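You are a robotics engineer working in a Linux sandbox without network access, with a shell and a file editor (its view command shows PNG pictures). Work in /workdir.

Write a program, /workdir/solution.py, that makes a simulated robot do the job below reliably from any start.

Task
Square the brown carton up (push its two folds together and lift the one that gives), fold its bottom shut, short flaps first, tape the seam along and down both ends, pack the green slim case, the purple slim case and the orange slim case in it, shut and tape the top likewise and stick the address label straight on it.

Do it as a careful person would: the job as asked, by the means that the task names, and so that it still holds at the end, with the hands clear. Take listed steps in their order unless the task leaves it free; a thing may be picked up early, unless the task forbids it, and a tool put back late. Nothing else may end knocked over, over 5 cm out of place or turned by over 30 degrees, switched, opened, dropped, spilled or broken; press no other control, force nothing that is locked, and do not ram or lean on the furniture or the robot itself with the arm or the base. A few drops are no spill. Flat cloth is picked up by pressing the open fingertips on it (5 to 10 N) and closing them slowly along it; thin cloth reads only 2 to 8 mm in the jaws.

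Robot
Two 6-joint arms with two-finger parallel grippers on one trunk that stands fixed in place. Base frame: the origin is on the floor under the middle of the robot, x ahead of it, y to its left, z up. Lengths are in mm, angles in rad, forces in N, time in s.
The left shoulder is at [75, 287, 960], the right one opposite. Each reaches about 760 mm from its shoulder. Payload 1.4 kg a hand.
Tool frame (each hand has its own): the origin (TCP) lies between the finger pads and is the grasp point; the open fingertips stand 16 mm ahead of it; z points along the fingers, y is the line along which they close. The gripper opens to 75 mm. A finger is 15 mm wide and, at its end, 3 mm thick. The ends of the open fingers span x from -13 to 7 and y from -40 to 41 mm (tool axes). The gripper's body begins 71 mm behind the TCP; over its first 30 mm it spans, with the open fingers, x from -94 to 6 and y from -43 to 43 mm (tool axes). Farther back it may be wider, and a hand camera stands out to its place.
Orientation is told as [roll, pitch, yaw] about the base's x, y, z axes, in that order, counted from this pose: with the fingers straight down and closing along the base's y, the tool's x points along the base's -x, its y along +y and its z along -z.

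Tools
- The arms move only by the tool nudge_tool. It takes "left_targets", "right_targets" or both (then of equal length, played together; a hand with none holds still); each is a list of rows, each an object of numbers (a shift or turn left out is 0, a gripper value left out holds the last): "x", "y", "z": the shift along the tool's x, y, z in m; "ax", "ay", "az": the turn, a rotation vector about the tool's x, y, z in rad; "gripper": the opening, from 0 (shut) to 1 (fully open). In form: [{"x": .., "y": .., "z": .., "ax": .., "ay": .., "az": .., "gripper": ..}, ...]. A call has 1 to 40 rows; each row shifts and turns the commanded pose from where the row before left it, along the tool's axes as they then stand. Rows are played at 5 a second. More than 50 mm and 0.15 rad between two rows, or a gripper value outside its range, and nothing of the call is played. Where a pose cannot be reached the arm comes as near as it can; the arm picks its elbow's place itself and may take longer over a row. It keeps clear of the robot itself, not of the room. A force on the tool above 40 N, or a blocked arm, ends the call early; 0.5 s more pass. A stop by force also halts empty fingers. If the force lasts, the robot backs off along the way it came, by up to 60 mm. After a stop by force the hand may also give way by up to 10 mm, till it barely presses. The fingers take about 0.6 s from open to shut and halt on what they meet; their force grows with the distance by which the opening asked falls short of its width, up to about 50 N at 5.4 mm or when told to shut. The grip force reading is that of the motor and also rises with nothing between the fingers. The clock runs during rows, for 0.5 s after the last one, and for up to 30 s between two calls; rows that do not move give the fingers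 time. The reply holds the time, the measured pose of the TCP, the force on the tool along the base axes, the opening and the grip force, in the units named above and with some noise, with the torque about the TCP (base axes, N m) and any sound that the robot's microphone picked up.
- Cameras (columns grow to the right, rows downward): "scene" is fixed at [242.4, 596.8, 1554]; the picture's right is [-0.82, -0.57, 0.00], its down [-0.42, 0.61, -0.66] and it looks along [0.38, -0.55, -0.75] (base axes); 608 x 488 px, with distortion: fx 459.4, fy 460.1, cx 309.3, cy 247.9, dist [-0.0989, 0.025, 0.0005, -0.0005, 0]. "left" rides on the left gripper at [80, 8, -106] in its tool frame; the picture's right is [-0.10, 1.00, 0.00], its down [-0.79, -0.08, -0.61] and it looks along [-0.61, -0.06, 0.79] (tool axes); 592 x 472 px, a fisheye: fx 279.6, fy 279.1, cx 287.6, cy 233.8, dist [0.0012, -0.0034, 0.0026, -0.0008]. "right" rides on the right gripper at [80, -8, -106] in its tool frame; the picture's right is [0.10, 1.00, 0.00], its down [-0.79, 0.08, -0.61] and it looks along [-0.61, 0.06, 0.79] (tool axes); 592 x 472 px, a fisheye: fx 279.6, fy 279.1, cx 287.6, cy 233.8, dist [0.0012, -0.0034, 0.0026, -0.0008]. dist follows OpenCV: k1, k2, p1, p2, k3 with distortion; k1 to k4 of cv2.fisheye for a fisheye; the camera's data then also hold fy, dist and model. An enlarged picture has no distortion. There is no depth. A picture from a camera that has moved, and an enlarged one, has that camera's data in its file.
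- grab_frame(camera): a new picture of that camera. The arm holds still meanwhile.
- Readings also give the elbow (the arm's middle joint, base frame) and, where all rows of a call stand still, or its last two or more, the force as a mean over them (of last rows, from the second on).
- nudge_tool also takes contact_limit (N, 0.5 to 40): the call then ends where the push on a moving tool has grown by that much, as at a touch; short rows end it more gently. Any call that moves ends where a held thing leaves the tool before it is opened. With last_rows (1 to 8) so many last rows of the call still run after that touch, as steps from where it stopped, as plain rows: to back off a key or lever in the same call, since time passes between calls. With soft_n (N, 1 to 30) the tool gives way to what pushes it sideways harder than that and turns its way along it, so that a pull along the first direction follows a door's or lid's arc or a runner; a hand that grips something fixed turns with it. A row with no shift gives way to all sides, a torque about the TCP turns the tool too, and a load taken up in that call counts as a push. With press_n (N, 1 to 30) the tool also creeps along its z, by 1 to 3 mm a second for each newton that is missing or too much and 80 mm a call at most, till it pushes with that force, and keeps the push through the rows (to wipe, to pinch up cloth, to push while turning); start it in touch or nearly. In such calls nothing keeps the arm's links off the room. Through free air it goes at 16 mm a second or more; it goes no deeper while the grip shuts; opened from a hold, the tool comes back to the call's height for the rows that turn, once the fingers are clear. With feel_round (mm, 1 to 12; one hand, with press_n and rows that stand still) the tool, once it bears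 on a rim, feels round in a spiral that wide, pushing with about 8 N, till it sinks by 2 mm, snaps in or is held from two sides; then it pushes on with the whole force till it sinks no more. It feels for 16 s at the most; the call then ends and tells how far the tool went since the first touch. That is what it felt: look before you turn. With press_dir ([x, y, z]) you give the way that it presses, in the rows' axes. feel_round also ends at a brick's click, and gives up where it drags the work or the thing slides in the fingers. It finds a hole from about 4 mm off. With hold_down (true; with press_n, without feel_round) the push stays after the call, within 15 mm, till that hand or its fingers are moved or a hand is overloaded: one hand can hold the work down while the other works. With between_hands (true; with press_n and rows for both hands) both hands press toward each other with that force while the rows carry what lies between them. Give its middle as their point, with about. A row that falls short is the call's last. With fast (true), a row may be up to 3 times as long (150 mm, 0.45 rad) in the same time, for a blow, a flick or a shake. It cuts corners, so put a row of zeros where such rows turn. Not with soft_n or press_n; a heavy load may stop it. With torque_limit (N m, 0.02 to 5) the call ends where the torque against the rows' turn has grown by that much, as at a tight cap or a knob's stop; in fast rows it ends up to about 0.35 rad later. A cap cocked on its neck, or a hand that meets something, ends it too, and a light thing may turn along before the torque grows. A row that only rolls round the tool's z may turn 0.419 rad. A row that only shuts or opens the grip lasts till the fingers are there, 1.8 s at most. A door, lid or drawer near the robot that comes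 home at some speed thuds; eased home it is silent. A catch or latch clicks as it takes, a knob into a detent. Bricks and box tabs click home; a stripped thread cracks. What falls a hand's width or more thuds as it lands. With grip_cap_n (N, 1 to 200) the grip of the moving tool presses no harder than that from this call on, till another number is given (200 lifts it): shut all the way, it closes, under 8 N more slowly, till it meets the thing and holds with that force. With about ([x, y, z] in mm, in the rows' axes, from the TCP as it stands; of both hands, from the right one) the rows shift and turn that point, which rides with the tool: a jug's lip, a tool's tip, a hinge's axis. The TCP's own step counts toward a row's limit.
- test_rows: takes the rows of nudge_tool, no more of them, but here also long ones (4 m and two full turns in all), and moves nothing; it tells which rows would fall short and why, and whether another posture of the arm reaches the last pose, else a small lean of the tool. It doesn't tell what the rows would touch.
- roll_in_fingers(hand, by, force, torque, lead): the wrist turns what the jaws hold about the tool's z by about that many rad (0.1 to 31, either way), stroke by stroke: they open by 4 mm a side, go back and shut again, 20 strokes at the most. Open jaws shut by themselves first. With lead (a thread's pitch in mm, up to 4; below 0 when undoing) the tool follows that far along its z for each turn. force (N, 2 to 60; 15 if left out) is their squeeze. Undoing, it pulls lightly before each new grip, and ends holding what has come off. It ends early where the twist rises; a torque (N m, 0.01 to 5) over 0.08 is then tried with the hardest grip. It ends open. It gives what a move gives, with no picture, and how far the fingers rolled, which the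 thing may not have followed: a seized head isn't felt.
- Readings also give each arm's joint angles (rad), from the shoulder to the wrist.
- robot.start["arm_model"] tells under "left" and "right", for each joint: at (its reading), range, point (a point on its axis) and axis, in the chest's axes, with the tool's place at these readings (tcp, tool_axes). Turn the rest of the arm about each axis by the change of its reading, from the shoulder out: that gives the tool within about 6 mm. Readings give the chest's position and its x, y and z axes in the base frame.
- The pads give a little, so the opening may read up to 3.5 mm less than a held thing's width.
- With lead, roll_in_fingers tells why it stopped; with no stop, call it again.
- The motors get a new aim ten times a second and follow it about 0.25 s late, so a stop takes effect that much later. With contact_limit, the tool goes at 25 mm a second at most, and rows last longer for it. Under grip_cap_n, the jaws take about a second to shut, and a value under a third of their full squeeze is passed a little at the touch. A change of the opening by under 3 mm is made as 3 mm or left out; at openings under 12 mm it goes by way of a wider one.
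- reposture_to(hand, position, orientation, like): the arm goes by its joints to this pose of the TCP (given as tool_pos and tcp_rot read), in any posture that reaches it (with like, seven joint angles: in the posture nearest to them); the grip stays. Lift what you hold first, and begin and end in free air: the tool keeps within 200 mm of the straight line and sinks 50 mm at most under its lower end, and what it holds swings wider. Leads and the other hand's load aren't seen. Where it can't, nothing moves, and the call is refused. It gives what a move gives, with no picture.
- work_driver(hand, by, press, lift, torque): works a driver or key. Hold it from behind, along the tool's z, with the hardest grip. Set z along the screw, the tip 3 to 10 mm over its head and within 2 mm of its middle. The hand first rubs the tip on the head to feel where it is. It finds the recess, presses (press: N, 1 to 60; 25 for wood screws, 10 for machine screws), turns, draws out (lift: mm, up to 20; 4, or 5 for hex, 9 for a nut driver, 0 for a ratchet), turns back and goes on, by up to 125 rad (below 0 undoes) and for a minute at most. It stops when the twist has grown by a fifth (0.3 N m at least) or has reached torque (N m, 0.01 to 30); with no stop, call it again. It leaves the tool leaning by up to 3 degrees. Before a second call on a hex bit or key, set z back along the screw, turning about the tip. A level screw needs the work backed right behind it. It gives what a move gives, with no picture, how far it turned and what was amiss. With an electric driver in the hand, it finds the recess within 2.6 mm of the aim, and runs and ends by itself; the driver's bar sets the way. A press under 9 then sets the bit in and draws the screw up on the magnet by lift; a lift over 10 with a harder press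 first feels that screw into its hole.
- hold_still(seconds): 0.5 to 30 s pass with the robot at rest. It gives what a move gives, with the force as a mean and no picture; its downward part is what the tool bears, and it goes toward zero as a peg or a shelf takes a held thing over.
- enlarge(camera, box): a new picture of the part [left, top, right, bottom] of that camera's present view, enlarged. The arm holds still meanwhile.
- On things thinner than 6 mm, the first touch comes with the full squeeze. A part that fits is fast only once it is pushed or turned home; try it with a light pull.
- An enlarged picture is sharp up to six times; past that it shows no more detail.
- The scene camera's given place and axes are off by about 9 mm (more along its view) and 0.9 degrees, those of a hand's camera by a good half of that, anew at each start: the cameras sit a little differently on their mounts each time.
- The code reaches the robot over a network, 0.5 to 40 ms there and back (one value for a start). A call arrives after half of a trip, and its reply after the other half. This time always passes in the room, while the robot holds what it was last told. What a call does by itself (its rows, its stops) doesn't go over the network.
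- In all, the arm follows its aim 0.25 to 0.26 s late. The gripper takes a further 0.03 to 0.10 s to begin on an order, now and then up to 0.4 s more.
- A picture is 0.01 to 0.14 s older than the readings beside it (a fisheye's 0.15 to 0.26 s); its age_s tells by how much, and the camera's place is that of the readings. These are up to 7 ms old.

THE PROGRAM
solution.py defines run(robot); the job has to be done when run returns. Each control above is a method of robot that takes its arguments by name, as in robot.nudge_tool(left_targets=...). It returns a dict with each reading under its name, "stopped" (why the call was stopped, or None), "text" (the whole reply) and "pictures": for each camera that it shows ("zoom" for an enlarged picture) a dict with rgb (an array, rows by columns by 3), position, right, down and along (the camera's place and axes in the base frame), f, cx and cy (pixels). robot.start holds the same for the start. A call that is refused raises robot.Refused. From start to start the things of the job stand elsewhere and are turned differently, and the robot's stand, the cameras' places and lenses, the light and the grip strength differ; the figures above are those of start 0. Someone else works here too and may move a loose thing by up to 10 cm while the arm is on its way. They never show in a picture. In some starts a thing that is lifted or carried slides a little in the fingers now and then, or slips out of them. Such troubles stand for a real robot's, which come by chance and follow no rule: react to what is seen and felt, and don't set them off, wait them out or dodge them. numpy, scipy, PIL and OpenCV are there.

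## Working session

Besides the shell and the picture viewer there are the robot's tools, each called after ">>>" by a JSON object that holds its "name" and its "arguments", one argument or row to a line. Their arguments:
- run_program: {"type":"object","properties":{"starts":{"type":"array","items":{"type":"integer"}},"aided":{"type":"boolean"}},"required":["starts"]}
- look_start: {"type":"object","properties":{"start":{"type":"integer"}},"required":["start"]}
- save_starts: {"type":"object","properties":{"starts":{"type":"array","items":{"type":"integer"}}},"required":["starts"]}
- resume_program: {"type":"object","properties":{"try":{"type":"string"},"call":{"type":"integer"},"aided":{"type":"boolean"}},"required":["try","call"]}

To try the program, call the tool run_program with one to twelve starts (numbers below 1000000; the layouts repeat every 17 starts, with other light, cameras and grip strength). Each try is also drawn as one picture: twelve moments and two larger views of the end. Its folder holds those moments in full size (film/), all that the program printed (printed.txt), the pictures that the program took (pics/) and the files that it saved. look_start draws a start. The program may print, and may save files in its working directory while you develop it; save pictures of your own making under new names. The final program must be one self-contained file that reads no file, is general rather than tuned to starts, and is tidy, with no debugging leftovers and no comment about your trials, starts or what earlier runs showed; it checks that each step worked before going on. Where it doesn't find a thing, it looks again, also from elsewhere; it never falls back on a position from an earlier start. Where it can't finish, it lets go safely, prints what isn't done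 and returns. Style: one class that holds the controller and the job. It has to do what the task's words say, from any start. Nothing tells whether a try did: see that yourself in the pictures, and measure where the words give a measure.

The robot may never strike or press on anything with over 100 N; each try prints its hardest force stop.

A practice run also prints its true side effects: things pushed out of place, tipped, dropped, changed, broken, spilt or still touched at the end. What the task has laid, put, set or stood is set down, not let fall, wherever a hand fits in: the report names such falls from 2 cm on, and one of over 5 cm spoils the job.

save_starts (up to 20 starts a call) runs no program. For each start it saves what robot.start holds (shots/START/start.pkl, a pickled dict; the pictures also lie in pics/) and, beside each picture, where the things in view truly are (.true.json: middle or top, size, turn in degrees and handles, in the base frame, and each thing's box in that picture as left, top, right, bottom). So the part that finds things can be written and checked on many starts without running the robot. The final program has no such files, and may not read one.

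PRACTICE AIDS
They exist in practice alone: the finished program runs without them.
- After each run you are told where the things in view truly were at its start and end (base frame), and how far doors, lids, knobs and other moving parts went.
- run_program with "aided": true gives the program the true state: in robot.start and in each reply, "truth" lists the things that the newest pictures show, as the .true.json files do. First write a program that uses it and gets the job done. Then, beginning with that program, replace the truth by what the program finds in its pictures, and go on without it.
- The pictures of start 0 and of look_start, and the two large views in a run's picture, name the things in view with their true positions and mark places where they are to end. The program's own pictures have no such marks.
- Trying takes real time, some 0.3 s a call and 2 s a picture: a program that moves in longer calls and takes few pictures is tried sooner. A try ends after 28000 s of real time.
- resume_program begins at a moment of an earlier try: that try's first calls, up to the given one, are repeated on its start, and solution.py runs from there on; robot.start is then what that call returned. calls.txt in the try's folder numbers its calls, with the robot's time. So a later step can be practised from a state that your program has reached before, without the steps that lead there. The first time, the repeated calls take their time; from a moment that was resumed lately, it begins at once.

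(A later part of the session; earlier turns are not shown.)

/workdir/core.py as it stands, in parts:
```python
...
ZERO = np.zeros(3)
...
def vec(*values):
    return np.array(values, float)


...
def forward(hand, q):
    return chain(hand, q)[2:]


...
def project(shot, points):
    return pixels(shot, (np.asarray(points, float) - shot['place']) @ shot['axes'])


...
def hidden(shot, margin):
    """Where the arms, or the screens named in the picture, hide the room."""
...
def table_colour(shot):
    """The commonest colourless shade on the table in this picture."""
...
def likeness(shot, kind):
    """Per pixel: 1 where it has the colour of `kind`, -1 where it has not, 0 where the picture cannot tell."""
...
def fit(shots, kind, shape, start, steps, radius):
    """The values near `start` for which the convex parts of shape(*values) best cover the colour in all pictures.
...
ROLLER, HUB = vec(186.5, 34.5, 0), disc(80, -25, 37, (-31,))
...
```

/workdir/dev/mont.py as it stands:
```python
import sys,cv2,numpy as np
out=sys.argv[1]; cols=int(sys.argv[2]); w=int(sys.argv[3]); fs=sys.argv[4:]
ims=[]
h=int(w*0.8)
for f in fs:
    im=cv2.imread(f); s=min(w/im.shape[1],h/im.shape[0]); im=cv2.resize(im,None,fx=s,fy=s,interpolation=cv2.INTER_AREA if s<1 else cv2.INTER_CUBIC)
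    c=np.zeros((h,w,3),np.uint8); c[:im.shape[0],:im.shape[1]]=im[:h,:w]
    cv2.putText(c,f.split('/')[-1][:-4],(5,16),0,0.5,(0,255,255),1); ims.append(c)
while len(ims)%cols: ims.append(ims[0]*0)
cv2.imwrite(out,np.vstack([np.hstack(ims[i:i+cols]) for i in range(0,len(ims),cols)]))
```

```bash
cd /workdir; cat src/8_tape.py
```

```text
    # ---- Taping ----

    @staticmethod
    def on_handle(place, along, height=0., grip=None, head_first=True):
        """The left hand on the lying gun's handle, with its camera or its back toward the gun's head."""
        origin, ahead, _ = axes_of(place)
        return Aim(origin + along * ahead + UP * (25 + height), leaned(ahead if head_first else -ahead), ZERO, grip=grip)

    def take_gun(self, along, head_first):
        """Grips the lying gun's handle and tells where the gun lay."""

        def find():
            return np.r_[self.find('tape gun', ('scene', 'left'))[:2], self.table, self.places['tape gun'][3]]

        place = self.come_to(find, lambda found: {'left': self.on_handle(found, along, 110, 60, head_first)})
        self.straddle('left', *(self.on_handle(place, along, height, 60, head_first) for height in (35, 0)), 'tape gun')
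        self.grip(['left'], 0)
        self.require(17 < self.opening('left') < 27, 'the hand missed the handle of the tape gun')
        return place

    def slide_gun(self, goal):
        """Slides the gun on the table to another place and heading."""
        for _ in range(3):
            place = self.find('tape gun')
            if length(place[:2] - goal[:2]) < 25 and abs(place[3] - goal[3]) < 10:
                return
            goal = np.r_[goal[:2], self.table, goal[3]]
            along = max((20, 0, -20, -40), key=lambda along: min(
                .1, *(self.slack('left', self.on_handle(end, along, 35, head_first=False)) for end in (place, goal))))
            place = self.take_gun(along, False)
            self.go('left', *(self.on_handle(place + share * (goal - place), along, 2, head_first=False) for share in (.33, .67, 1)),
                    step=12, swing=4)
            self.settle('left', within=4)
            self.let_gun_go(goal)
        raise RuntimeError('the tape gun could not be slid into place')

    def let_gun_go(self, place):
        self.places['tape gun'], self.held['left'] = place, None
        self.aim_here('left')
        self.grip(['left'], 60)
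        self.go('left', shifted(self.aim['left'], 110 * UP))
        self.park('left')

    def gun_rest(self):
        """Where the gun lies between uses, turned so that the left hand can take it head first."""
        return vec(self.work[0] + 10, 335, self.table, 100)

    def turn_gun(self):
        self.slide_gun(self.gun_rest())

    def fetch_gun(self):
        place = self.take_gun(46, True)
        self.held['left'], self.roller_at, self.aside = 'tape gun', ROLLER, self.lane
        self.go('left', self.on_handle(place, 46, 130), step=15)

    def lay_gun_down(self):
        place = self.gun_rest()
        self.go('left', self.on_handle(place, 46, 170), by_joints=True)
        self.go('left', self.on_handle(place, 46, 25), step=15)
        self.held['left'] = None
        self.go('left', self.on_handle(place, 46, 0), step=6)
        self.let_gun_go(place)

    def check_gun(self):
        """Sees by its hub how the gun sits in the fingers, and so where its roller is."""
        shot = dict(self.look('left'), screens=[])
        p, R = forward('left', self.joints('left'))
        slid, quality = fit([shot], 'red', lambda *slid: [(HUB + slid) @ R.T + p], ZERO, (4, 2, 4), 70)
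        self.require(quality > .8 and (abs(slid) < (25, 10, 15)).all(), 'the tape gun slipped in the fingers')
        aim, self.roller_at = self.aim['left'], ROLLER + slid * (1, 0, .7)
        self.aim['left'] = shifted(aim, aim.R @ (self.roller_at - aim.at), at=self.roller_at)

    def roller(self, along, high, lean=0., aside=0.):
        """The gun's roller at this place over the seam, its handle leaning ahead by `lean`, which draws it to the left."""
        middle, u, v = self.box()
        x = -UP * cos(lean) - u * sin(lean)
        return Aim(middle + along * u + (self.aside + aside - 3 - lean / 16) * v + UP * (52.5 + high),
                   np.column_stack([x, cross(-v, x), -v]), self.roller_at)

    def gun_aside(self):
        """The way to a pause beside the carton. It ends upward, or the gun's sag would read as a blocked arm."""
        return [self.roller(-100, high, aside=110) for high in (55, 75)]

    def roll(self, aim, normal, force):
        """Rolls on to the aim, pressing on the face with this outward normal, and tells whether tape unrolled."""
        here, drag, heard = self.point('left'), self.push('left'), len(self.sounds)
        self.require(abs((here - aim.p) @ normal) < 32, 'the roller lost the carton')
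        v = self.box()[2]
        way = cross(v, normal)
        drag = way * np.clip(.9 * drag @ way, -4, 4) + v * np.clip(.9 * drag @ v, -3, 1.5)
        self.aim['left'] = shifted(self.aim['left'], normal * ((here - self.aim['left'].p) @ normal))
        self.move(shifted(aim, normal * ((here - aim.p) @ normal), force=drag - force * normal),
                  self.braced(.8 * force * normal), step=8, swing=3.5)
        return self.unrolled(heard)

    def unrolled(self, since):
        return any('rip' in sound for sound in self.sounds[since:])

    def lay(self, normal, force, *stations):
        """Rolls through the stations; where the tape stays silent, goes back and tries a little to either side."""
        last = 0
        for self.aside in self.aside + vec(0, -9, 9):
            since = self.roller(*stations[last]).p
            for i in range(last, len(stations)):
                if self.roll(self.roller(*stations[i]), normal, force):
                    last, since = i, self.point('left')
                elif length(cross(self.point('left') - since, normal)) > 24:
                    break
            else:
                return
            for station in stations[i], stations[max(last - 1, 0)]:
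                self.roll(self.roller(*station), normal, 2)
            last = max(last - 1, 0)
        raise RuntimeError('the tape did not take')

    def braced(self, against=ZERO):
        return shifted(self.aim['right'], force=self.aim['right'].force * UP + against * (1, 1, 0))

    def on_carton(self, hand):
        """The hand's point along the seam, across it and over the top."""
        middle, u, v = self.box()
        return (self.point(hand) - middle - 52.5 * UP) @ np.column_stack([u, v, UP])

    def tape_near_end(self):
        """Rolls up the near end and onto the top. That is one move, since at rest there the sag reads as a blocked arm."""
        u = self.box()[1]
        self.go('left', *self.gun_aside(), by_joints=True)
        self.check_gun()
        for self.aside, entry in zip(self.aside + vec(0, -9, 9), (70, 0, 0)):
            stations = ((-155, -20, 0), (-148, -62, 0), (-146, -62, 0), (-133, -62, 1),
                        *((-121, high, 7) for high in (-62, -62, *range(-62, -11, 5), -11)), (-121, -11, 1), (-125, 40, 0), (-90, 40, 0))
            way = [self.roller(-155, 40, aside=entry),
                   *(shifted(self.roller(along, high), force=push * u) for along, high, push in stations),
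                   self.roller(-90, 20), shifted(self.roller(-90, 14), force=-2 * UP)]
            heard = len(self.sounds)
            self.move(way, [self.braced(-.8 * aim.force) for aim in way], step=30)
            if self.unrolled(heard):
                return
        raise RuntimeError('the tape did not take')

    def tape_seam(self):
        """Rolls along the seam; the right hand makes way once the tape holds the flaps."""
        _, u, v = self.box()
        self.check_gun()
        self.roll(self.roller(-90, 12), UP, 4)
        self.lay(UP, 8, (-90, 12), (-74, 12), (-58, 12), (-56, 12))
        self.lift_off('right', by=40 * UP - 130 * v + 15 * u)
        self.lay(UP, 9, *((along, 12) for along in range(-50, 31, 20)), (50, 12, 10), (65, 12, 26), (78, 12, 42), (88, 12, 52))
        self.lane = .7 * self.aside
        self.hook()

    def hook(self):
        """Sets both fingers of the right hand over the near edge, as a stop for the carton."""

        def over_edge(height, grip):
            middle, u, _ = self.box()
            return self.roomiest('right', [Aim(middle - 113.5 * u + (52.5 + height) * UP, leaned(-u, -pitch * u),
                                               HEEL + 24 * SKID, grip=grip) for pitch in range(0, 30, 5)], .1)

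        self.go('right', shifted(over_edge(60, 0), -70 * self.box()[2]), over_edge(60, 0), rest=2)
        self.places['carton'] = (self.places['carton'] + self.find_carton(SHUT, cameras=('right',))) / 2
        self.go('right', over_edge(40, 64), over_edge(15, 64), step=12)
        self.touch({'right': over_edge(10, 64)}, -UP, 6, 34)

    def tape_far_end(self):
        """Rolls over the far edge and down that end, where leaning the gun back cuts the tape."""
        u = self.box()[1]
        self.check_gun()
        for along in range(96, 140, 5):
            if self.on_carton('left')[2] > 0:
                self.roll(self.roller(along, 12, 52), UP, 9)
        self.aside -= 8
        self.go('left', self.roller(142, -36, 52), step=6)
        self.settle('left', within=3)
        self.touch({'left': self.roller(132, -36, 52)}, -u, 3, 34)
        for self.aside in self.aside + vec(0, -10, 10):
            if any(self.roll(self.roller(125, high, 52), u, 8) for high in range(-36, -3, 4) if self.on_carton('left')[2] < -15):
                break
            self.roll(self.roller(125, -36, 52), u, 2)
        self.lay(u, 8, *((125, high, 52) for high in (-30, -40, -50, -62)))
        for lean in (45, 38, 30):
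            self.roll(self.roller(125, -62, lean), u, 5)

    def leave_far_end(self):
        v = self.box()[2]
        self.move([self.roller(160, -55, 40), self.roller(175, 30, 5)], self.braced())
        self.lift_off('right', by=80 * UP - 60 * v)
        self.park('right')
        self.go('left', self.roller(0, 70), *self.gun_aside())

    def see_tape(self, top, shots=()):
        """Looks down on the carton, and tells how plainly tape shows on each bit of the two ends and of the seam."""
        _, u, v = self.box()
        for aside in (90, 110):
            self.go('right', Aim(top - aside * v - 20 * u + (aside - 20) * UP, leaned(v - .6 * u)), by_joints=True, rest=2)
            shots = [*shots, *self.looks(('right', 'scene'))]
            self.park('right')
            faces = tape_shown(shots, top, u, v)
            if len(faces[1]) > 6:
                return faces
        raise RuntimeError('the top of the carton does not show')

    def check_tape(self):
        """Looks at the seam and at both ends, and tells whether all of them are taped."""
        self.find_carton(SHUT)
        middle, u, v = self.box()
        top, shots = middle + 52.5 * UP, []
        for hand in HANDS:
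            out = SIDE[hand] * (u + .5 * v)
            aim = Aim(top + SIDE[hand] * (130 * u + 100 * v) + 20 * UP, leaned(out, 10 * SIDE[hand] * v))
            self.go(hand, shifted(aim, 60 * UP), by_joints=True)
            self.go(hand, aim, rest=2)
            shots.append(self.look(hand))
            self.retreat(hand)
            self.park(hand)
        return all(len(face) > 1 and face.min() > .15 for face in self.see_tape(top, shots))

    def seal(self):
        """Folds the upper flaps shut and tapes them, from whatever state they are in."""
        self.turn_gun()
        left, right = self.find_carton(OPEN, (60, 60, 0, 0), (88, 88, 47, 47), SHUT)[7:]
        if min(left, right) > 75 and self.check_tape():
            return
        if max(left, right) < 25:
            self.bring(self.work)
            self.fold_short_flaps()
        self.bring(self.work)
        self.fold_last_flap()
        self.hold_seam()
        self.fetch_gun()
        self.tape_near_end()
        self.tape_seam()
        self.tape_far_end()
        self.leave_far_end()
        self.lay_gun_down()
        self.require(self.check_tape(), 'the tape has a gap')
```

```bash
cd /workdir; ls runs/127_start105/pics | grep png | awk -F_ '$1>=150' | sed 's/.png//' | tr '\n' ' '; echo; ls runs/127_start105 runs/127_start105/film
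```

```text
157_left 158_right 159_scene 160_left 161_right 162_scene 163_scene 164_left 166_scene 167_left 180_left 181_right 182_scene 183_left 184_right 185_scene 186_left 187_right 188_scene 189_left 190_right 191_scene 193_left 194_right 195_scene 211_left 212_right 213_scene 214_left 215_right 216_scene 237_left 238_right 239_scene 254_scene 255_right 274_left 275_right 276_scene 277_left 278_right 279_scene 296_scene 297_left 310_scene 311_left 312_scene 313_left 315_scene 316_left 322_left 344_left 345_right 346_scene 347_left 348_right 349_scene 350_left 351_right 352_scene 363_scene 364_left 376_scene 377_left 378_scene 379_left 381_scene 382_left 390_left 412_left 413_right 414_scene 415_left 416_right 417_scene 418_left 419_right 420_scene 421_left 422_right 423_scene 425_left 426_right 427_scene 437_left 438_right 439_scene 452_scene 453_left 465_scene 466_left 467_scene 468_left 470_scene 471_left 477_left 499_left 500_right 501_scene 502_left 503_right 504_scene 505_left 506_right 507_scene 517_scene 518_left 530_scene 531_left 532_scene 533_left 535_scene 536_left 542_left 564_left 565_right 566_scene 567_scene 568_left 570_scene 571_left 585_left 586_right 587_scene 
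runs/127_start105:
calls.txt
film
film.png
pics
printed.txt
solution.py

runs/127_start105/film:
00_0s.png
01_114s.png
02_217s.png
03_372s.png
04_470s.png
05_543s.png
06_630s.png
07_671s.png
08_738s.png
09_793s.png
10_848s.png
11_884s.png
```

```bash
cd /workdir; P=runs/127_start105/pics; python3 dev/mont.py /tmp/a.png 4 450 $P/311_left.png $P/313_left.png $P/316_left.png $P/322_left.png $P/379_left.png $P/382_left.png $P/390_left.png $P/471_left.png $P/477_left.png $P/536_left.png $P/542_left.png $P/315_scene.png; awk '{print $1,$2,$4}' runs/127_start105/calls.txt | sed -n 290,330p | tr '\n' ';'
```

```text
290 484.1 nudge_tool;291 489.1 nudge_tool;292 489.1 grab_frame;293 490.7 hold_still;294 493.3 nudge_tool;295 495.0 nudge_tool;296 499.2 nudge_tool;297 499.9 reposture_to;298 501.3 nudge_tool;299 502.1 reposture_to;300 506.2 nudge_tool;301 509.0 nudge_tool;302 510.7 nudge_tool;303 512.5 nudge_tool;304 514.2 nudge_tool;305 517.4 nudge_tool;306 518.1 reposture_to;307 519.3 nudge_tool;308 520.4 nudge_tool;309 521.5 nudge_tool;310 522.3 reposture_to;311 523.4 nudge_tool;312 524.2 reposture_to;313 524.2 grab_frame;314 524.3 grab_frame;315 524.3 grab_frame;316 525.8 grab_frame;317 525.9 grab_frame;318 525.9 grab_frame;319 528.2 grab_frame;320 528.3 grab_frame;321 528.3 grab_frame;322 532.6 nudge_tool;323 533.9 nudge_tool;324 534.8 nudge_tool;325 535.8 nudge_tool;326 537.3 nudge_tool;327 538.2 nudge_tool;328 539.4 nudge_tool;329 540.5 nudge_tool;330 541.7 nudge_tool;
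```

View /tmp/a.png

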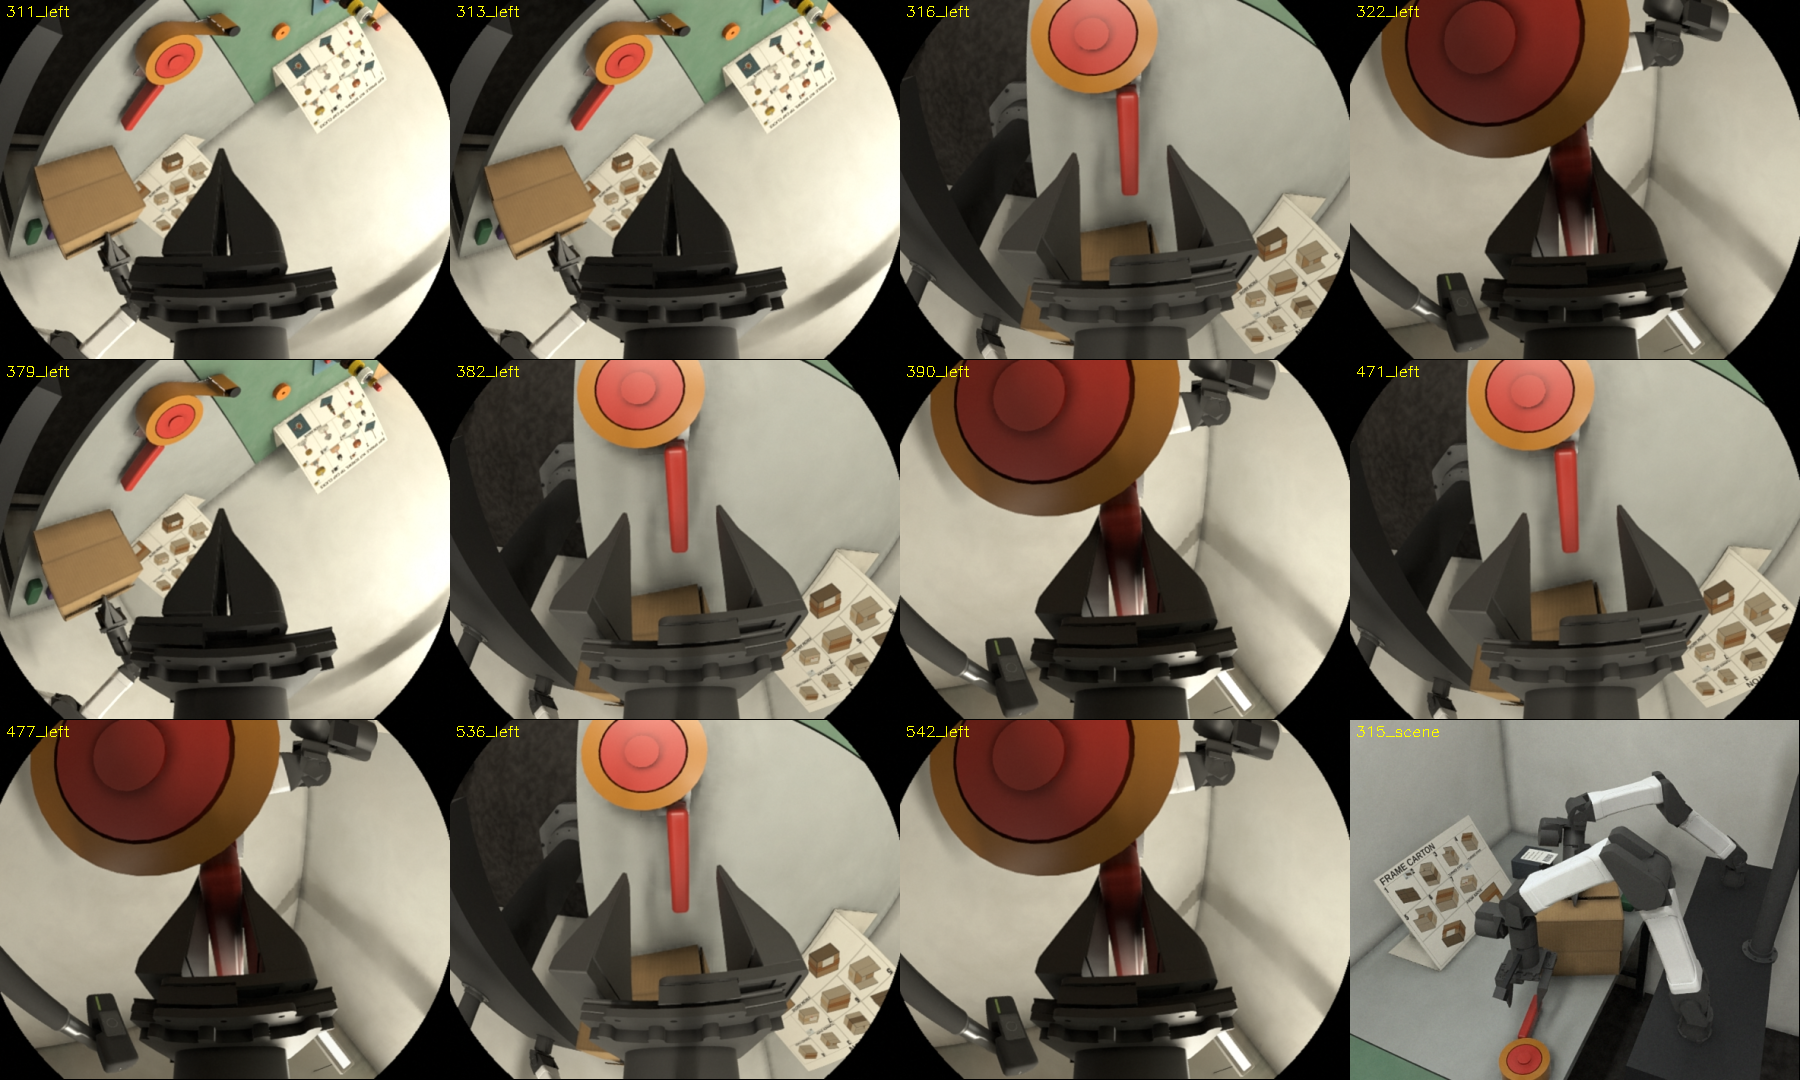

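```bash
cd /workdir; cat runs/127_start105/pics/322_left.json | head -c 900; echo; grep -h "^    gun" runs/122_start*/trace.txt | tr '\n' ' ' | cut -c1-3000; sed -n 1,73p src/1_vision.py; sed -n 268,292p src/4_motion.py
```

```text
{"position": [209.3, 195.5, 1118.3], "right": [0.905, 0.4145, 0.0958], "down": [-0.3316, 0.5464, 0.7691], "along": [0.2664, -0.7278, 0.6319], "f": 279.6, "cx": 287.6, "cy": 233.8, "fy": 279.1, "dist": [0.0012, -0.0034, 0.0026, -0.0008], "model": "fisheye", "age_s": 0.217}
    gun [2.5 0.  1. ] q0.89     gun [-3.   0.   2.1] q0.99     gun [0.  0.  4.2] q1.00     gun [-1.1  0.   5.6] q1.00     gun [-1.2  0.   5.7] q1.00     gun [-1.  0.  5.] q1.00     gun [2.  0.  0.5] q0.90     gun [0.  0.  3.2] q1.00     gun [0.  0.  2.8] q0.99     gun [0.5 0.  3.8] q1.00     gun [-0.8  0.   3.2] q1.00     gun [0.2 0.  3. ] q0.99     gun [5. 0. 1.] q0.94     gun [4.4 0.  3.2] q0.99     gun [4.2 0.  2.5] q0.99     gun [0.8 0.  6. ] q0.98     gun [1.  0.  6.3] q0.99     gun [1.9 0.  4.9] q0.99     gun [-1.   0.   1.8] q0.98     gun [-3.   0.   1.3] q1.00     gun [-2.  0.  2.] q0.99     gun [1.2 0.  2.1] q1.00     gun [1.  0.  1.6] q0.99     gun [0.4 0.  1.5] q0.99     gun [1.5 0.  0.8] q0.97     gun [-0.5  0.   1.8] q1.00     gun [0.4 0.  1.4] q0.99     gun [0.5 0.  2.3] q1.00     gun [1.  0.  1.4] q1.00     gun [1.5 0.  1.3] q0.99     gun [0. 0. 0.] q0.95     gun [-0.5  0.   0.9] q0.99     gun [-0.5  0.   0.4] q0.99     gun [-0.2  0.  -0.2] q0.99     gun [-1.2  0.   1.4] q0.99     gun [-1.   0.  -0.2] q0.99     gun [-1.   0.   1.8] q1.00     gun [-2.4  0.   1.6] q1.00     gun [-1.   0.   1.2] q0.99     gun [0.5 0.  1.8] q0.98     gun [1.  0.  3.4] q1.00     gun [0.5 0.  2.1] q0.99     gun [-2.1  0.   2.3] q1.00     gun [-2.5  0.   2. ] q1.00     gun [-2.   0.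   1.4] q0.99     gun [1.  0.  2.8] q0.93     gun [3.9 0.  1.7] q0.99     gun [5.5 0.  4.4] q1.00     gun [-0.1  0.   5.1] q1.00     gun [-0.4  0.   4.5] q1.00     gun [0.4 0.  4.2] q0.99     gun [0.2 0.  0.5] q0.92     gun [-1.   0.   2.8] q1.00     gun [-0.9  0.   1.9] q1.00     gun [-0.1  0.   1.4] q0.99     gun [-0.5  0.   1.2] q1.00     gun [-0.8  0.   0.9] q0.99     gun [-7.9  0.   2.1] q0.99     gun [-8.8  0.   2.4] q1.00     gun [-8.5  0.   1.8] q0.99     gun [-8.4  0.   1.2] q0.99     gun [-8.6  0.   0.5] q1.00     gun [-8.2  0.   0.8] q1.00     gun [-0.1  0.   1.1] q0.97     gun [-3.5  0.   0. ] q0.99     gun [-1.2  0.   1.6] q0.99     gun [-3.  0.  2.] q0.99     gun [-1.   0.   2.2] q1.00     gun [-2.5  0.   0.7] q1.00     gun [1.  0.  2.8] q1.00     gun [0.5 0.  2.6] q1.00     gun [1.  0.  2.7] q1.00 


# Joint angles (degrees) from which the cameras are calibrated; the first is the resting place.
SURVEY = {
    'left': [(-68, -42, 134, 56, 47, -86), (38, 31, 63, 74, 137, -82), (66, 38, 102, 63, 160, -56),
             (-11, -34, 149, -18, 90, -53), (48, 6, 161, -60, 143, -48), (56, 40, 61, 77, 158, 80),
             (39, 40, 46, 73, 130, 79), (44, 17, 76, 79, 105, 95), (43, 13, 65, 71, 91, 46),
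             (-41, 1, 161, -31, 24, 109), (-18, 15, 161, -63, 59, 57), (12, -37, 153, -32, 71, 101),
             (-24, 24, 47, 79, 57, -25)],
    'right': [(0, -25, 116, 66, 75, 0), (52, 46, 61, 57, 149, -70), (66, 32, 49, 78, 160, -20),
              (43, -26, 107, 42, 94, -68), (12, -26, 104, 50, 55, -87), (59, 27, 145, -78, 142, -88),
              (46, 34, 137, -66, 103, -76), (-10, -37, 149, -3, 61, -32), (48, 16, 135, -63, 77, 82),
              (12, -1, 115, 70, 17, 72), (40, 30, 54, 73, 75, 92), (60, 14, 85, 60, 112, 107),
              (55, 57, 43, 59, 148, 44)]}
# Further postures from which either hand looks for what did not show.
LOOKOUTS = (-25, -38, 128, 62, 78, -30), (14, 5, 95, 62, 88, 0), (35, 0, 95, 70, 105, 40)
# Likely size of each camera's errors: six joint offsets, shift and twist of the mount, focal length.
SPREAD = np.array([[.03] * 6 + [4.] * 3 + [.006] * 3 + [.005]] * 2 + [[0.] * 6 + [7.] * 3 + [.01] * 3 + [.005]])


def pixels(shot, local):
    """Pixels of points given in the camera's axes."""
    off_axis = np.hypot(local[..., 0], local[..., 1]) + 1e-9
    k = shot['dist']
    if shot['model'] == 'fisheye':
        angle = np.arctan2(off_axis, local[..., 2])
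        radius = angle * np.polyval([*k[::-1], 1], np.minimum(angle, 1.4) ** 2)
    else:
        radius = off_axis / np.maximum(local[..., 2], .01 * off_axis)
        radius = radius * np.polyval([k[1], k[0], 1], np.minimum(radius, 1.2) ** 2)
    scale = vec(shot['f'], shot['fy']) / (1 + shot['stretch'])
    return local[..., :2] * (radius / off_axis)[..., None] * scale + (shot['cx'], shot['cy'])


def project(shot, points):
    return pixels(shot, (np.asarray(points, float) - shot['place']) @ shot['axes'])


def rays(shot, where):
    """Unit rays in the camera's axes through these pixels."""
    K = np.array([[shot['f'], 0, shot['cx']], [0, shot['fy'], shot['cy']], [0, 0, 1]])
    undistort = cv2.fisheye.undistortPoints if shot['model'] == 'fisheye' else cv2.undistortPoints
    flat = undistort(np.asarray(where, float).reshape(-1, 1, 2), K, np.array(shot['dist'], float))[:, 0]
    along = np.column_stack([flat, np.ones(len(flat))])
    return along / np.linalg.norm(along, axis=1, keepdims=True)


def block(xs, ys, zs):
    return np.array([(x, y, z) for x in xs for y in ys for z in zs], float)


def rod(a, b, radius):
    side = unit(cross(b - a, vec(.3, .5, .8)))
    ring = [radius * (side * cos(t) + cross(unit(b - a), side) * sin(t)) for t in range(0, 360, 45)]
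    return np.array([a + (b - a) * t + r for t in np.linspace(0, 1, 4) for r in ring])


def robot_parts(hand, q, opening):
    """Point clouds of the arm's convex parts: fingers, rail and motor first."""
    places, axes, p, R = chain(hand, q)
    profile = ((16, -5, 2), (-12, -31, 7), (-33, -50, 16), (-51, -95, 24), (-70, -95, 26))
    parts = [np.vstack([block((x, 7), (s * opening / 2, s * (opening / 2 + thick)), (z,)) for z, x, thick in pair])
             for s in (1, -1) for pair in zip(profile, profile[1:])]
    parts += [block((-97, -45, 7), (-44, 0, 44), (-68, -92)), rod(vec(-46, 0, -90), vec(-46, 0, -200), 34),
              rod(vec(-20, 8 * SIDE[hand], -126), vec(105, 8 * SIDE[hand], -126), 22)]
    links = [rod(places[i] - 30 * unit(places[i + 1] - places[i]), places[i + 1] + 30 * unit(places[i + 1] - places[i]), 52)
             for i in (1, 2, 3)]
    bend = places[2] + turn(axes[2], -45) @ (places[3] - places[2]) * .3
    links += [np.vstack([rod(places[2], bend, 55), rod(bend, places[3], 45)]),
              rod(places[4], places[4] + 102 * SIDE[hand] * axes[4], 38)]
    return [part @ R.T + p for part in parts] + links


        return self.placed(shot, self.errors[camera])

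    @staticmethod
    def placed(shot, error):
        p, R = forward(shot['camera'], shot['angles'] + error[:6]) if 'angles' in shot else (ZERO, np.eye(3))
        place, axes = shot['mount']
        return dict(shot, place=p + R @ (place + error[6:9]), axes=R @ matrix(error[9:12]) @ axes, stretch=error[12])

    def survey(self):
        """Pictures of the room from many postures of both arms."""
        self.park(*HANDS)
        shots = [self.look('scene')]
        for hand in HANDS:
            for degrees in SURVEY[hand][1:]:
                self.go(hand, self.posture(hand, degrees), by_joints=True, step=45, swing=8, rest=2)
                shots.append(self.look(hand))
            self.park(hand)
        return shots

    def calibrate(self):
        """Fits the joint offsets and camera mounts so that all sightings of each landmark meet."""
        shots = self.survey()
        picture, landmark, ray = sightings(shots)
        camera = np.array([CAMERAS.index(shot['camera']) for shot in shots])
        angle = np.arccos(ray[:, 2]) + 1e-9
```

```bash
cd /workdir; cat > dev/cl.py <<'E'
"""load pictures of a clean run (no calibration): shots in the reading's frame"""
import sys,json,glob; sys.path.insert(0,'/workdir')
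from core import *
def load(run,n,grey=None):
    f=glob.glob(f'/workdir/runs/{run}/pics/{n:03d}_*.png')[0]; j=json.load(open(f[:-3]+'json'))
    s=dict(j,rgb=cv2.imread(f)[:,:,::-1].copy(),camera=f[:-4].split('_')[-1],arms={},screens=[],stretch=0,place=vec(*j['position']),axes=np.column_stack([j['right'],j['down'],j['along']]))
    s.setdefault('model','distortion'); s['table']=grey
    return s
def tool(s):
    """tool pose from the nominal mount"""
    sg=1 if s['camera']=='left' else -1
    M=Rotation.from_matrix(np.column_stack([(-.1*sg,1,0),(-.79,-.08*sg,-.61),(-.61,-.06*sg,.79)])).as_matrix()
    R=s['axes']@M.T; return s['place']-R@vec(80,8*sg,-106),R
E
cat > /tmp/t5.py <<'E'
import sys; sys.path.insert(0,'/workdir/dev')
from cl import *
ims=[]
for run,g,ns in(('127_start105',316,(322,390)),):
    s=load(run,g); grey=np.log(np.median(s['rgb'][150:250,380:480].reshape(-1,3),0)+3); print(grey)
    for n in ns:
        s=load(run,n,grey); p,R=tool(s)
        print(fit([s],'red',lambda *slid:[(HUB+slid)@R.T+p],ZERO,(4,2,4),70))
        raw=cv2.GaussianBlur(s['rgb'].astype(np.float32),(0,0),.8); r,gg,b=np.moveaxis(np.log(raw+3)-grey,2,0)
        for x,y in((230,50),(120,100),(150,130),(100,60),(170,60),(180,180),(300,80),(60,80)): print((x,y),s['rgb'][y,x],np.round([r[y,x],r[y,x]-gg[y,x],gg[y,x]-b[y,x]],2))
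        ims+=[s['rgb'][:,:,::-1],cv2.cvtColor(((likeness(s,'red')+1)*127).astype(np.uint8),cv2.COLOR_GRAY2BGR)]
cv2.imwrite('/tmp/a.png',np.hstack([i[:300,:400] for i in ims]))
E
python3 /tmp/t5.py
```

```text
[5.16478597 5.15329159 5.04985601]
(array([6.75 , 1.375, 6.5  ]), np.float32(0.992935))
(230, 50) [101  33  25] [-0.51  1.08  0.15]
(120, 100) [85 32 25] [-0.7   0.91  0.12]
(150, 130) [85 35 28] [-0.69  0.84  0.08]
(100, 60) [84 29 21] [-0.7   1.    0.16]
(170, 60) [88 32 26] [-0.65  0.93  0.1 ]
(180, 180) [92 70 51] [-0.62  0.26  0.19]
(300, 80) [53 15  0] [-1.05  0.92  1.06]
(60, 80) [94 60 24] [-0.6   0.42  0.74]
(array([8.   , 1.375, 6.   ]), np.float32(0.9944752))
(230, 50) [120  39  31] [-0.36  1.06  0.11]
(120, 100) [96 37 29] [-0.57  0.91  0.11]
(150, 130) [98 41 33] [-0.55  0.83  0.08]
(100, 60) [99 34 25] [-0.54  0.99  0.16]
(170, 60) [102  39  31] [-0.52  0.9   0.12]
(180, 180) [105  80  61] [-0.48  0.25  0.17]
(300, 80) [113  71  31] [-0.44  0.46  0.7 ]
(60, 80) [105  68  29] [-0.48  0.41  0.7 ]
```

View /tmp/a.png

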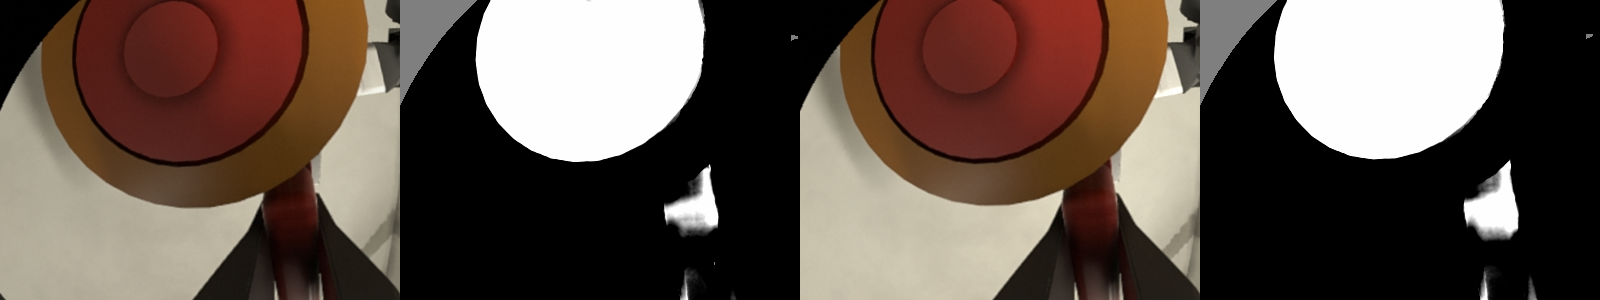

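```bash
cd /workdir; ls runs/127_start105/pics | grep png | head -40 | sed 's/.png//' | tr '\n' ' '; cat > /tmp/t5.py <<'E'
import sys; sys.path.insert(0,'/workdir/dev')
from cl import *
import os
for run in sorted(glob.glob('/workdir/runs/12[47]_start*')):
    run=os.path.basename(run); fs=sorted(glob.glob(f'/workdir/runs/{run}/pics/*.png')); nm=[os.path.basename(f)[:-4].split('_') for f in fs]
    nm=sorted((int(a),b) for a,b in nm)
    g=[n for i,(n,c) in enumerate(nm[:-2]) if n>20 and [x[1] for x in nm[i:i+3]]==['left','right','scene']][0]
    grey=table_colour(load(run,g)); o=[]
    for i,(n,c) in enumerate(nm):
        if c!='left' or n<100: continue
        j=json.load(open(f'/workdir/runs/{run}/pics/{n:03d}_left.json'))
        if j['along'][2]<-.1 or j['along'][1]>-.5: continue
        s=load(run,n,grey); p,R=tool(s)
        v,q=fit([s],'red',lambda *slid:[(HUB+slid)@R.T+p],ZERO,(4,2,4),70)
        o.append(f'{n}:{v.round().astype(int).tolist()}q{q:.2f}'.replace(' ',''))
    print(run,np.exp(grey).round(),*o,flush=True)
E
python3 /tmp/t5.py
```

```text
000_left 000_right 000_scene 005_scene 007_left 010_left 013_left 015_left 018_left 020_left 022_left 025_left 027_left 030_left 032_left 035_left 040_right 042_right 045_right 047_right 050_right 052_right 055_right 057_right 060_right 062_right 064_right 067_right 070_left 072_right 073_scene 074_left 075_right 076_scene 077_left 079_right 080_scene 081_left 082_right 083_scene 124_start100 [169. 164. 153.] 348:[7,-5,-2]q0.99 351:[6,-6,-2]q0.99
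124_start101 [140. 159. 161.] 347:[2,-4,-1]q0.99 349:[2,-4,-2]q0.99 376:[2,-4,-2]q0.99 835:[3,-3,-1]q1.00 837:[3,-4,-2]q0.98
124_start85 [158. 148. 132.] 326:[2,-4,-1]q0.99 328:[1,-5,-1]q0.99 758:[0,-4,0]q0.99 760:[0,-4,0]q0.99
124_start86 [166. 161. 145.] 326:[3,-4,10]q1.00 328:[3,-5,10]q1.00 355:[2,-5,10]q1.00 767:[6,-4,42]q0.94 831:[2,-4,10]q0.99 833:[1,-5,10]q1.00 857:[1,-5,10]q0.99
124_start87 [131. 126. 113.] 329:[-2,-1,4]q0.99 331:[-3,-3,4]q0.99 876:[2,-3,65]q0.90 958:[-2,-1,7]q0.99 960:[-4,-3,7]q1.00
124_start88 [159. 146. 137.] 325:[2,2,10]q0.99 327:[1,0,11]q1.00 354:[1,0,11]q0.99 760:[3,1,10]q1.00 762:[9,1,9]q1.00
124_start90 [158. 155. 144.] 317:[-1,1,5]q0.99 319:[-2,0,5]q1.00 346:[-2,0,5]q1.00 783:[-5,1,5]q1.00 785:[-5,0,4]q1.00 809:[-5,0,4]q1.00
124_start91 [142. 136. 120.] 355:[4,4,-2]q1.00 357:[3,3,-3]q0.99 383:[3,2,-3]q0.99 758:[5,4,-3]q1.00 760:[5,3,-4]q0.99 785:[5,2,-4]q1.00
124_start96 [147. 136. 124.] 326:[10,5,4]q0.99 328:[10,4,4]q0.99 355:[10,4,5]q1.00 730:[11,5,4]q0.99 732:[11,4,4]q1.00 757:[10,4,4]q0.99
124_start97 [158. 159. 150.] 343:[-8,-2,11]q1.00 345:[-8,-3,11]q1.00 368:[-8,-3,10]q1.00
124_start98 [134. 128. 117.] 337:[8,-2,-4]q0.99 339:[6,-4,-3]q0.99 362:[7,-4,-4]q0.99 805:[6,-2,-5]q0.99 807:[5,-4,-4]q0.99 831:[5,-4,-5]q0.99
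124_start99 [179. 176. 173.] 324:[4,1,10]q0.99 326:[4,1,9]q0.99 359:[4,1,9]q1.00 832:[6,2,9]q1.00 834:[6,1,9]q1.00 859:[6,1,8]q0.99
127_start100 [169. 163. 153.] 344:[10,-5,-3]q0.99 346:[10,-6,-3]q0.99 379:[10,-6,-4]q0.99 958:[10,-5,-3]q0.99 960:[17,-7,-1]q0.99
127_start102 [172. 168. 155.] 332:[1,0,-4]q1.00 334:[0,-1,-4]q0.99 778:[2,1,-1]q0.99 780:[1,-1,-1]q0.99
127_start103 [127. 125. 123.] 327:[8,-1,5]q0.99 392:[8,-1,4]q0.99 394:[8,-3,5]q0.99 420:[8,-3,4]q1.00 811:[9,-1,4]q0.99 813:[8,-3,4]q0.99 838:[8,-3,3]q0.99
127_start104 [136. 136. 126.] 413:[6,3,1]q0.99 415:[11,2,2]q0.99 437:[11,2,2]q0.99 1083:[10,2,32]q0.95
127_start105 [175. 173. 156.] 322:[7,1,6]q0.99 390:[8,1,6]q0.99 477:[8,1,6]q1.00 542:[8,1,6]q0.99
127_start106 [180. 179. 166.] 325:[6,0,-1]q0.99 327:[6,-1,-1]q1.00 353:[6,-1,-1]q0.99 764:[6,1,1]q1.00 766:[5,-1,1]q0.99 790:[5,-1,1]q1.00
127_start107 [172. 167. 158.] 326:[3,-1,-4]q1.00 328:[2,-2,-4]q1.00 355:[2,-2,-5]q0.99 806:[3,-1,-4]q0.99 808:[3,-2,-5]q1.00 832:[2,-2,-5]q0.99
127_start108 [147. 133. 116.] 324:[4,-3,5]q0.99 326:[3,-4,4]q0.99 358:[3,-4,4]q0.99 751:[5,-3,7]q0.99 753:[4,-5,6]q0.99
127_start109 [144. 147. 142.] 314:[2,-5,-1]q0.99 316:[2,-6,-1]q0.99 704:[1,-5,0]q1.00 706:[0,-6,0]q1.00
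127_start111 [158. 148. 133.] 342:[9,3,6]q0.98 408:[6,3,-4]q1.00 410:[6,3,-6]q0.99 435:[5,2,-5]q1.00 808:[9,3,4]q0.99 810:[11,3,3]q0.99 832:[11,2,2]q0.99
127_start112 [157. 150. 136.] 326:[8,-7,4]q0.99 328:[7,-8,4]q0.99 350:[8,-8,3]q0.99 733:[7,-6,2]q0.98 735:[6,-8,2]q0.99 761:[6,-8,2]q0.99
127_start97 [158. 159. 149.] 349:[-13,-2,10]q0.99 351:[-14,-3,10]q0.99 385:[-13,-3,9]q0.99 819:[-9,-1,12]q0.99 821:[-10,-3,12]q0.99 844:[-10,-3,11]q0.99
```

```bash
cd /workdir; cat > /tmp/t6.py <<'E'
import sys,glob,pickle; sys.path.insert(0,'/workdir')
from core import *
for d in('68','69','71','75'):
    for f in sorted(glob.glob(f'/workdir/runs/122_start{d}/p*_left.pkl')):
        s=pickle.load(open(f,'rb'))
        if 'check_gun' not in s['where']: continue
        p,R=forward('left',s['arms']['left'][0]); o=[]
        for a in(s['arms'],{}):
            t=dict(s,screens=[],arms=a); v,q=fit([t],'red',lambda *slid:[(HUB+slid)@R.T+p],ZERO,(4,2,4),70); o+=[v.round(1),round(float(q),2)]
        M=np.zeros(s['rgb'].shape[:2],np.uint8); cv2.fillConvexPoly(M,cv2.convexHull(project(s,HUB@R.T+p).astype(np.int32)),1)
        print(d,f[-13:],*o,'masked share %.2f'%hidden(dict(s,screens=[]),3)[M>0].mean()); break
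E
python3 /tmp/t6.py; ls runs/127_start104/pics | grep png | sed 's/.png//' | awk -F_ '$1+0>=130 && ($1+0<=420 || $1+0>=780)' | sort -n | sed 's/_left/l/;s/_right/r/;s/_scene/s/' | tr '\n' ' '
```

```text
68 p301_left.pkl [2.5 1.4 1.5] 0.89 [-0.1 -2.1  6.9] 1.0 masked share 0.64
69 p294_left.pkl [2.  0.9 0.8] 0.9 [ 0.6 -2.1  4.5] 1.0 masked share 0.61
71 p306_left.pkl [-1.  -0.2  2.6] 0.98 [-1.2 -0.5  3.2] 1.0 masked share 0.67
75 p298_left.pkl [ 0.5 -1.9  2.5] 0.98 [ 0.1 -2.4  3.5] 1.0 masked share 0.64
136l 137r 138s 139l 140r 141s 143l 144r 145s 165l 166r 167s 168l 169r 170s 171s 172l 174s 175l 177s 178l 189l 190r 191s 192s 193l 195s 196l 199s 200l 246l 247r 248s 251l 252r 253s 256s 257l 260s 261l 265s 266l 268s 269l 278l 279r 280s 281l 282r 283s 284l 285r 286s 287l 288r 289s 291l 292r 293s 309l 310r 311s 312l 313r 314s 333l 334r 335s 349s 350r 369l 370r 371s 372l 373r 374s 388s 389l 401s 402l 403s 404l 406s 407l 413l 415l 788l 789r 790s 791l 792r 793s 811l 812r 813s 827s 828r 846l 847r 848s 849l 850r 851s 865s 866l 878s 879l 880s 881l 883s 884l 886s 887l 889s 890l 893s 894l 898s 899l 908l 909r 910s 911l 912r 913s 914l 915r 916s 926s 927l 939s 940l 941s 942l 944s 945l 947s 948l 950s 951l 953s 954l 957s 958l 969l 970r 971s 972l 973r 974s 975l 976r 977s 987s 988l 1000s 1001l 1002s 1003l 1005s 1006l 1008s 1009l 1011s 1012l 1015s 1016l 1020s 1021l 1030l 1031r 1032s 1033l 1034r 1035s 1036l 1037r 1038s 1047s 1048l 1059s 1060l 1061s 1062l 1064s 1065l 1067s 1068l 1071s 1072l 1074s 1075l 1083l 1104l 1105r 1106s 1107s 1108l 1110s 1111l 1114s 1115l 1166l 1167r 1168s 1169s 1170l 1172s 1173l 1175s 1176l 1187l 1188r 1189s 
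```

View /workdir/runs/127_start104/film.png

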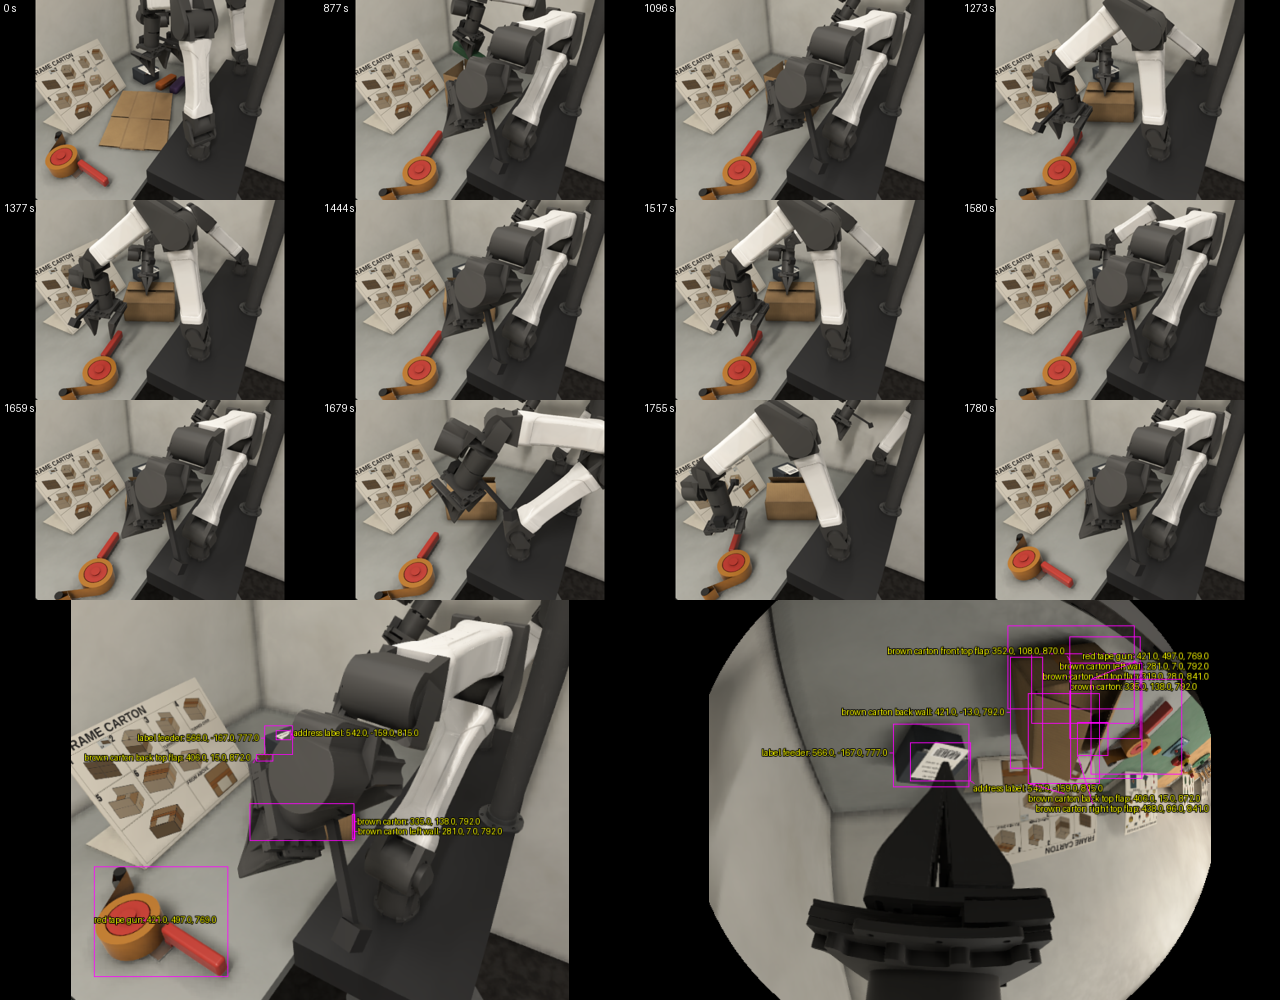

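```bash
cd /workdir; cat > /tmp/t7.py <<'E'
import sys; sys.path.insert(0,'/workdir/dev')
from cl import *
import os
run='127_start104'
nm=sorted((int(a),b) for a,b in (os.path.basename(f)[:-4].split('_') for f in glob.glob(f'/workdir/runs/{run}/pics/*.png')))
i=[i for i,(n,c) in enumerate(nm[:-2]) if n>20 and [x[1] for x in nm[i:i+3]]==['left','right','scene']][0]
G={c:table_colour(load(run,n)) for n,c in nm[i:i+3]}; print({c:np.exp(g).round() for c,g in G.items()})
rows=[]
for ns in((880,881,884,887,890),(175,178,196,200,407)):
    a=[];b=[]
    for n in ns:
        s=load(run,n); s['table']=G[s['camera']]
        a.append(cv2.resize(s['rgb'][:,:,::-1],(360,290))); b.append(cv2.resize(cv2.cvtColor(((likeness(s,'red')+1)*127).astype(np.uint8),cv2.COLOR_GRAY2BGR),(360,290)))
    rows+=[np.hstack(a),np.hstack(b)]
cv2.imwrite('/tmp/a.png',np.vstack(rows))
E
python3 /tmp/t7.py
```

```text
{'left': array([136., 136., 126.]), 'right': array([116., 112., 103.]), 'scene': array([174., 172., 162.])}
```

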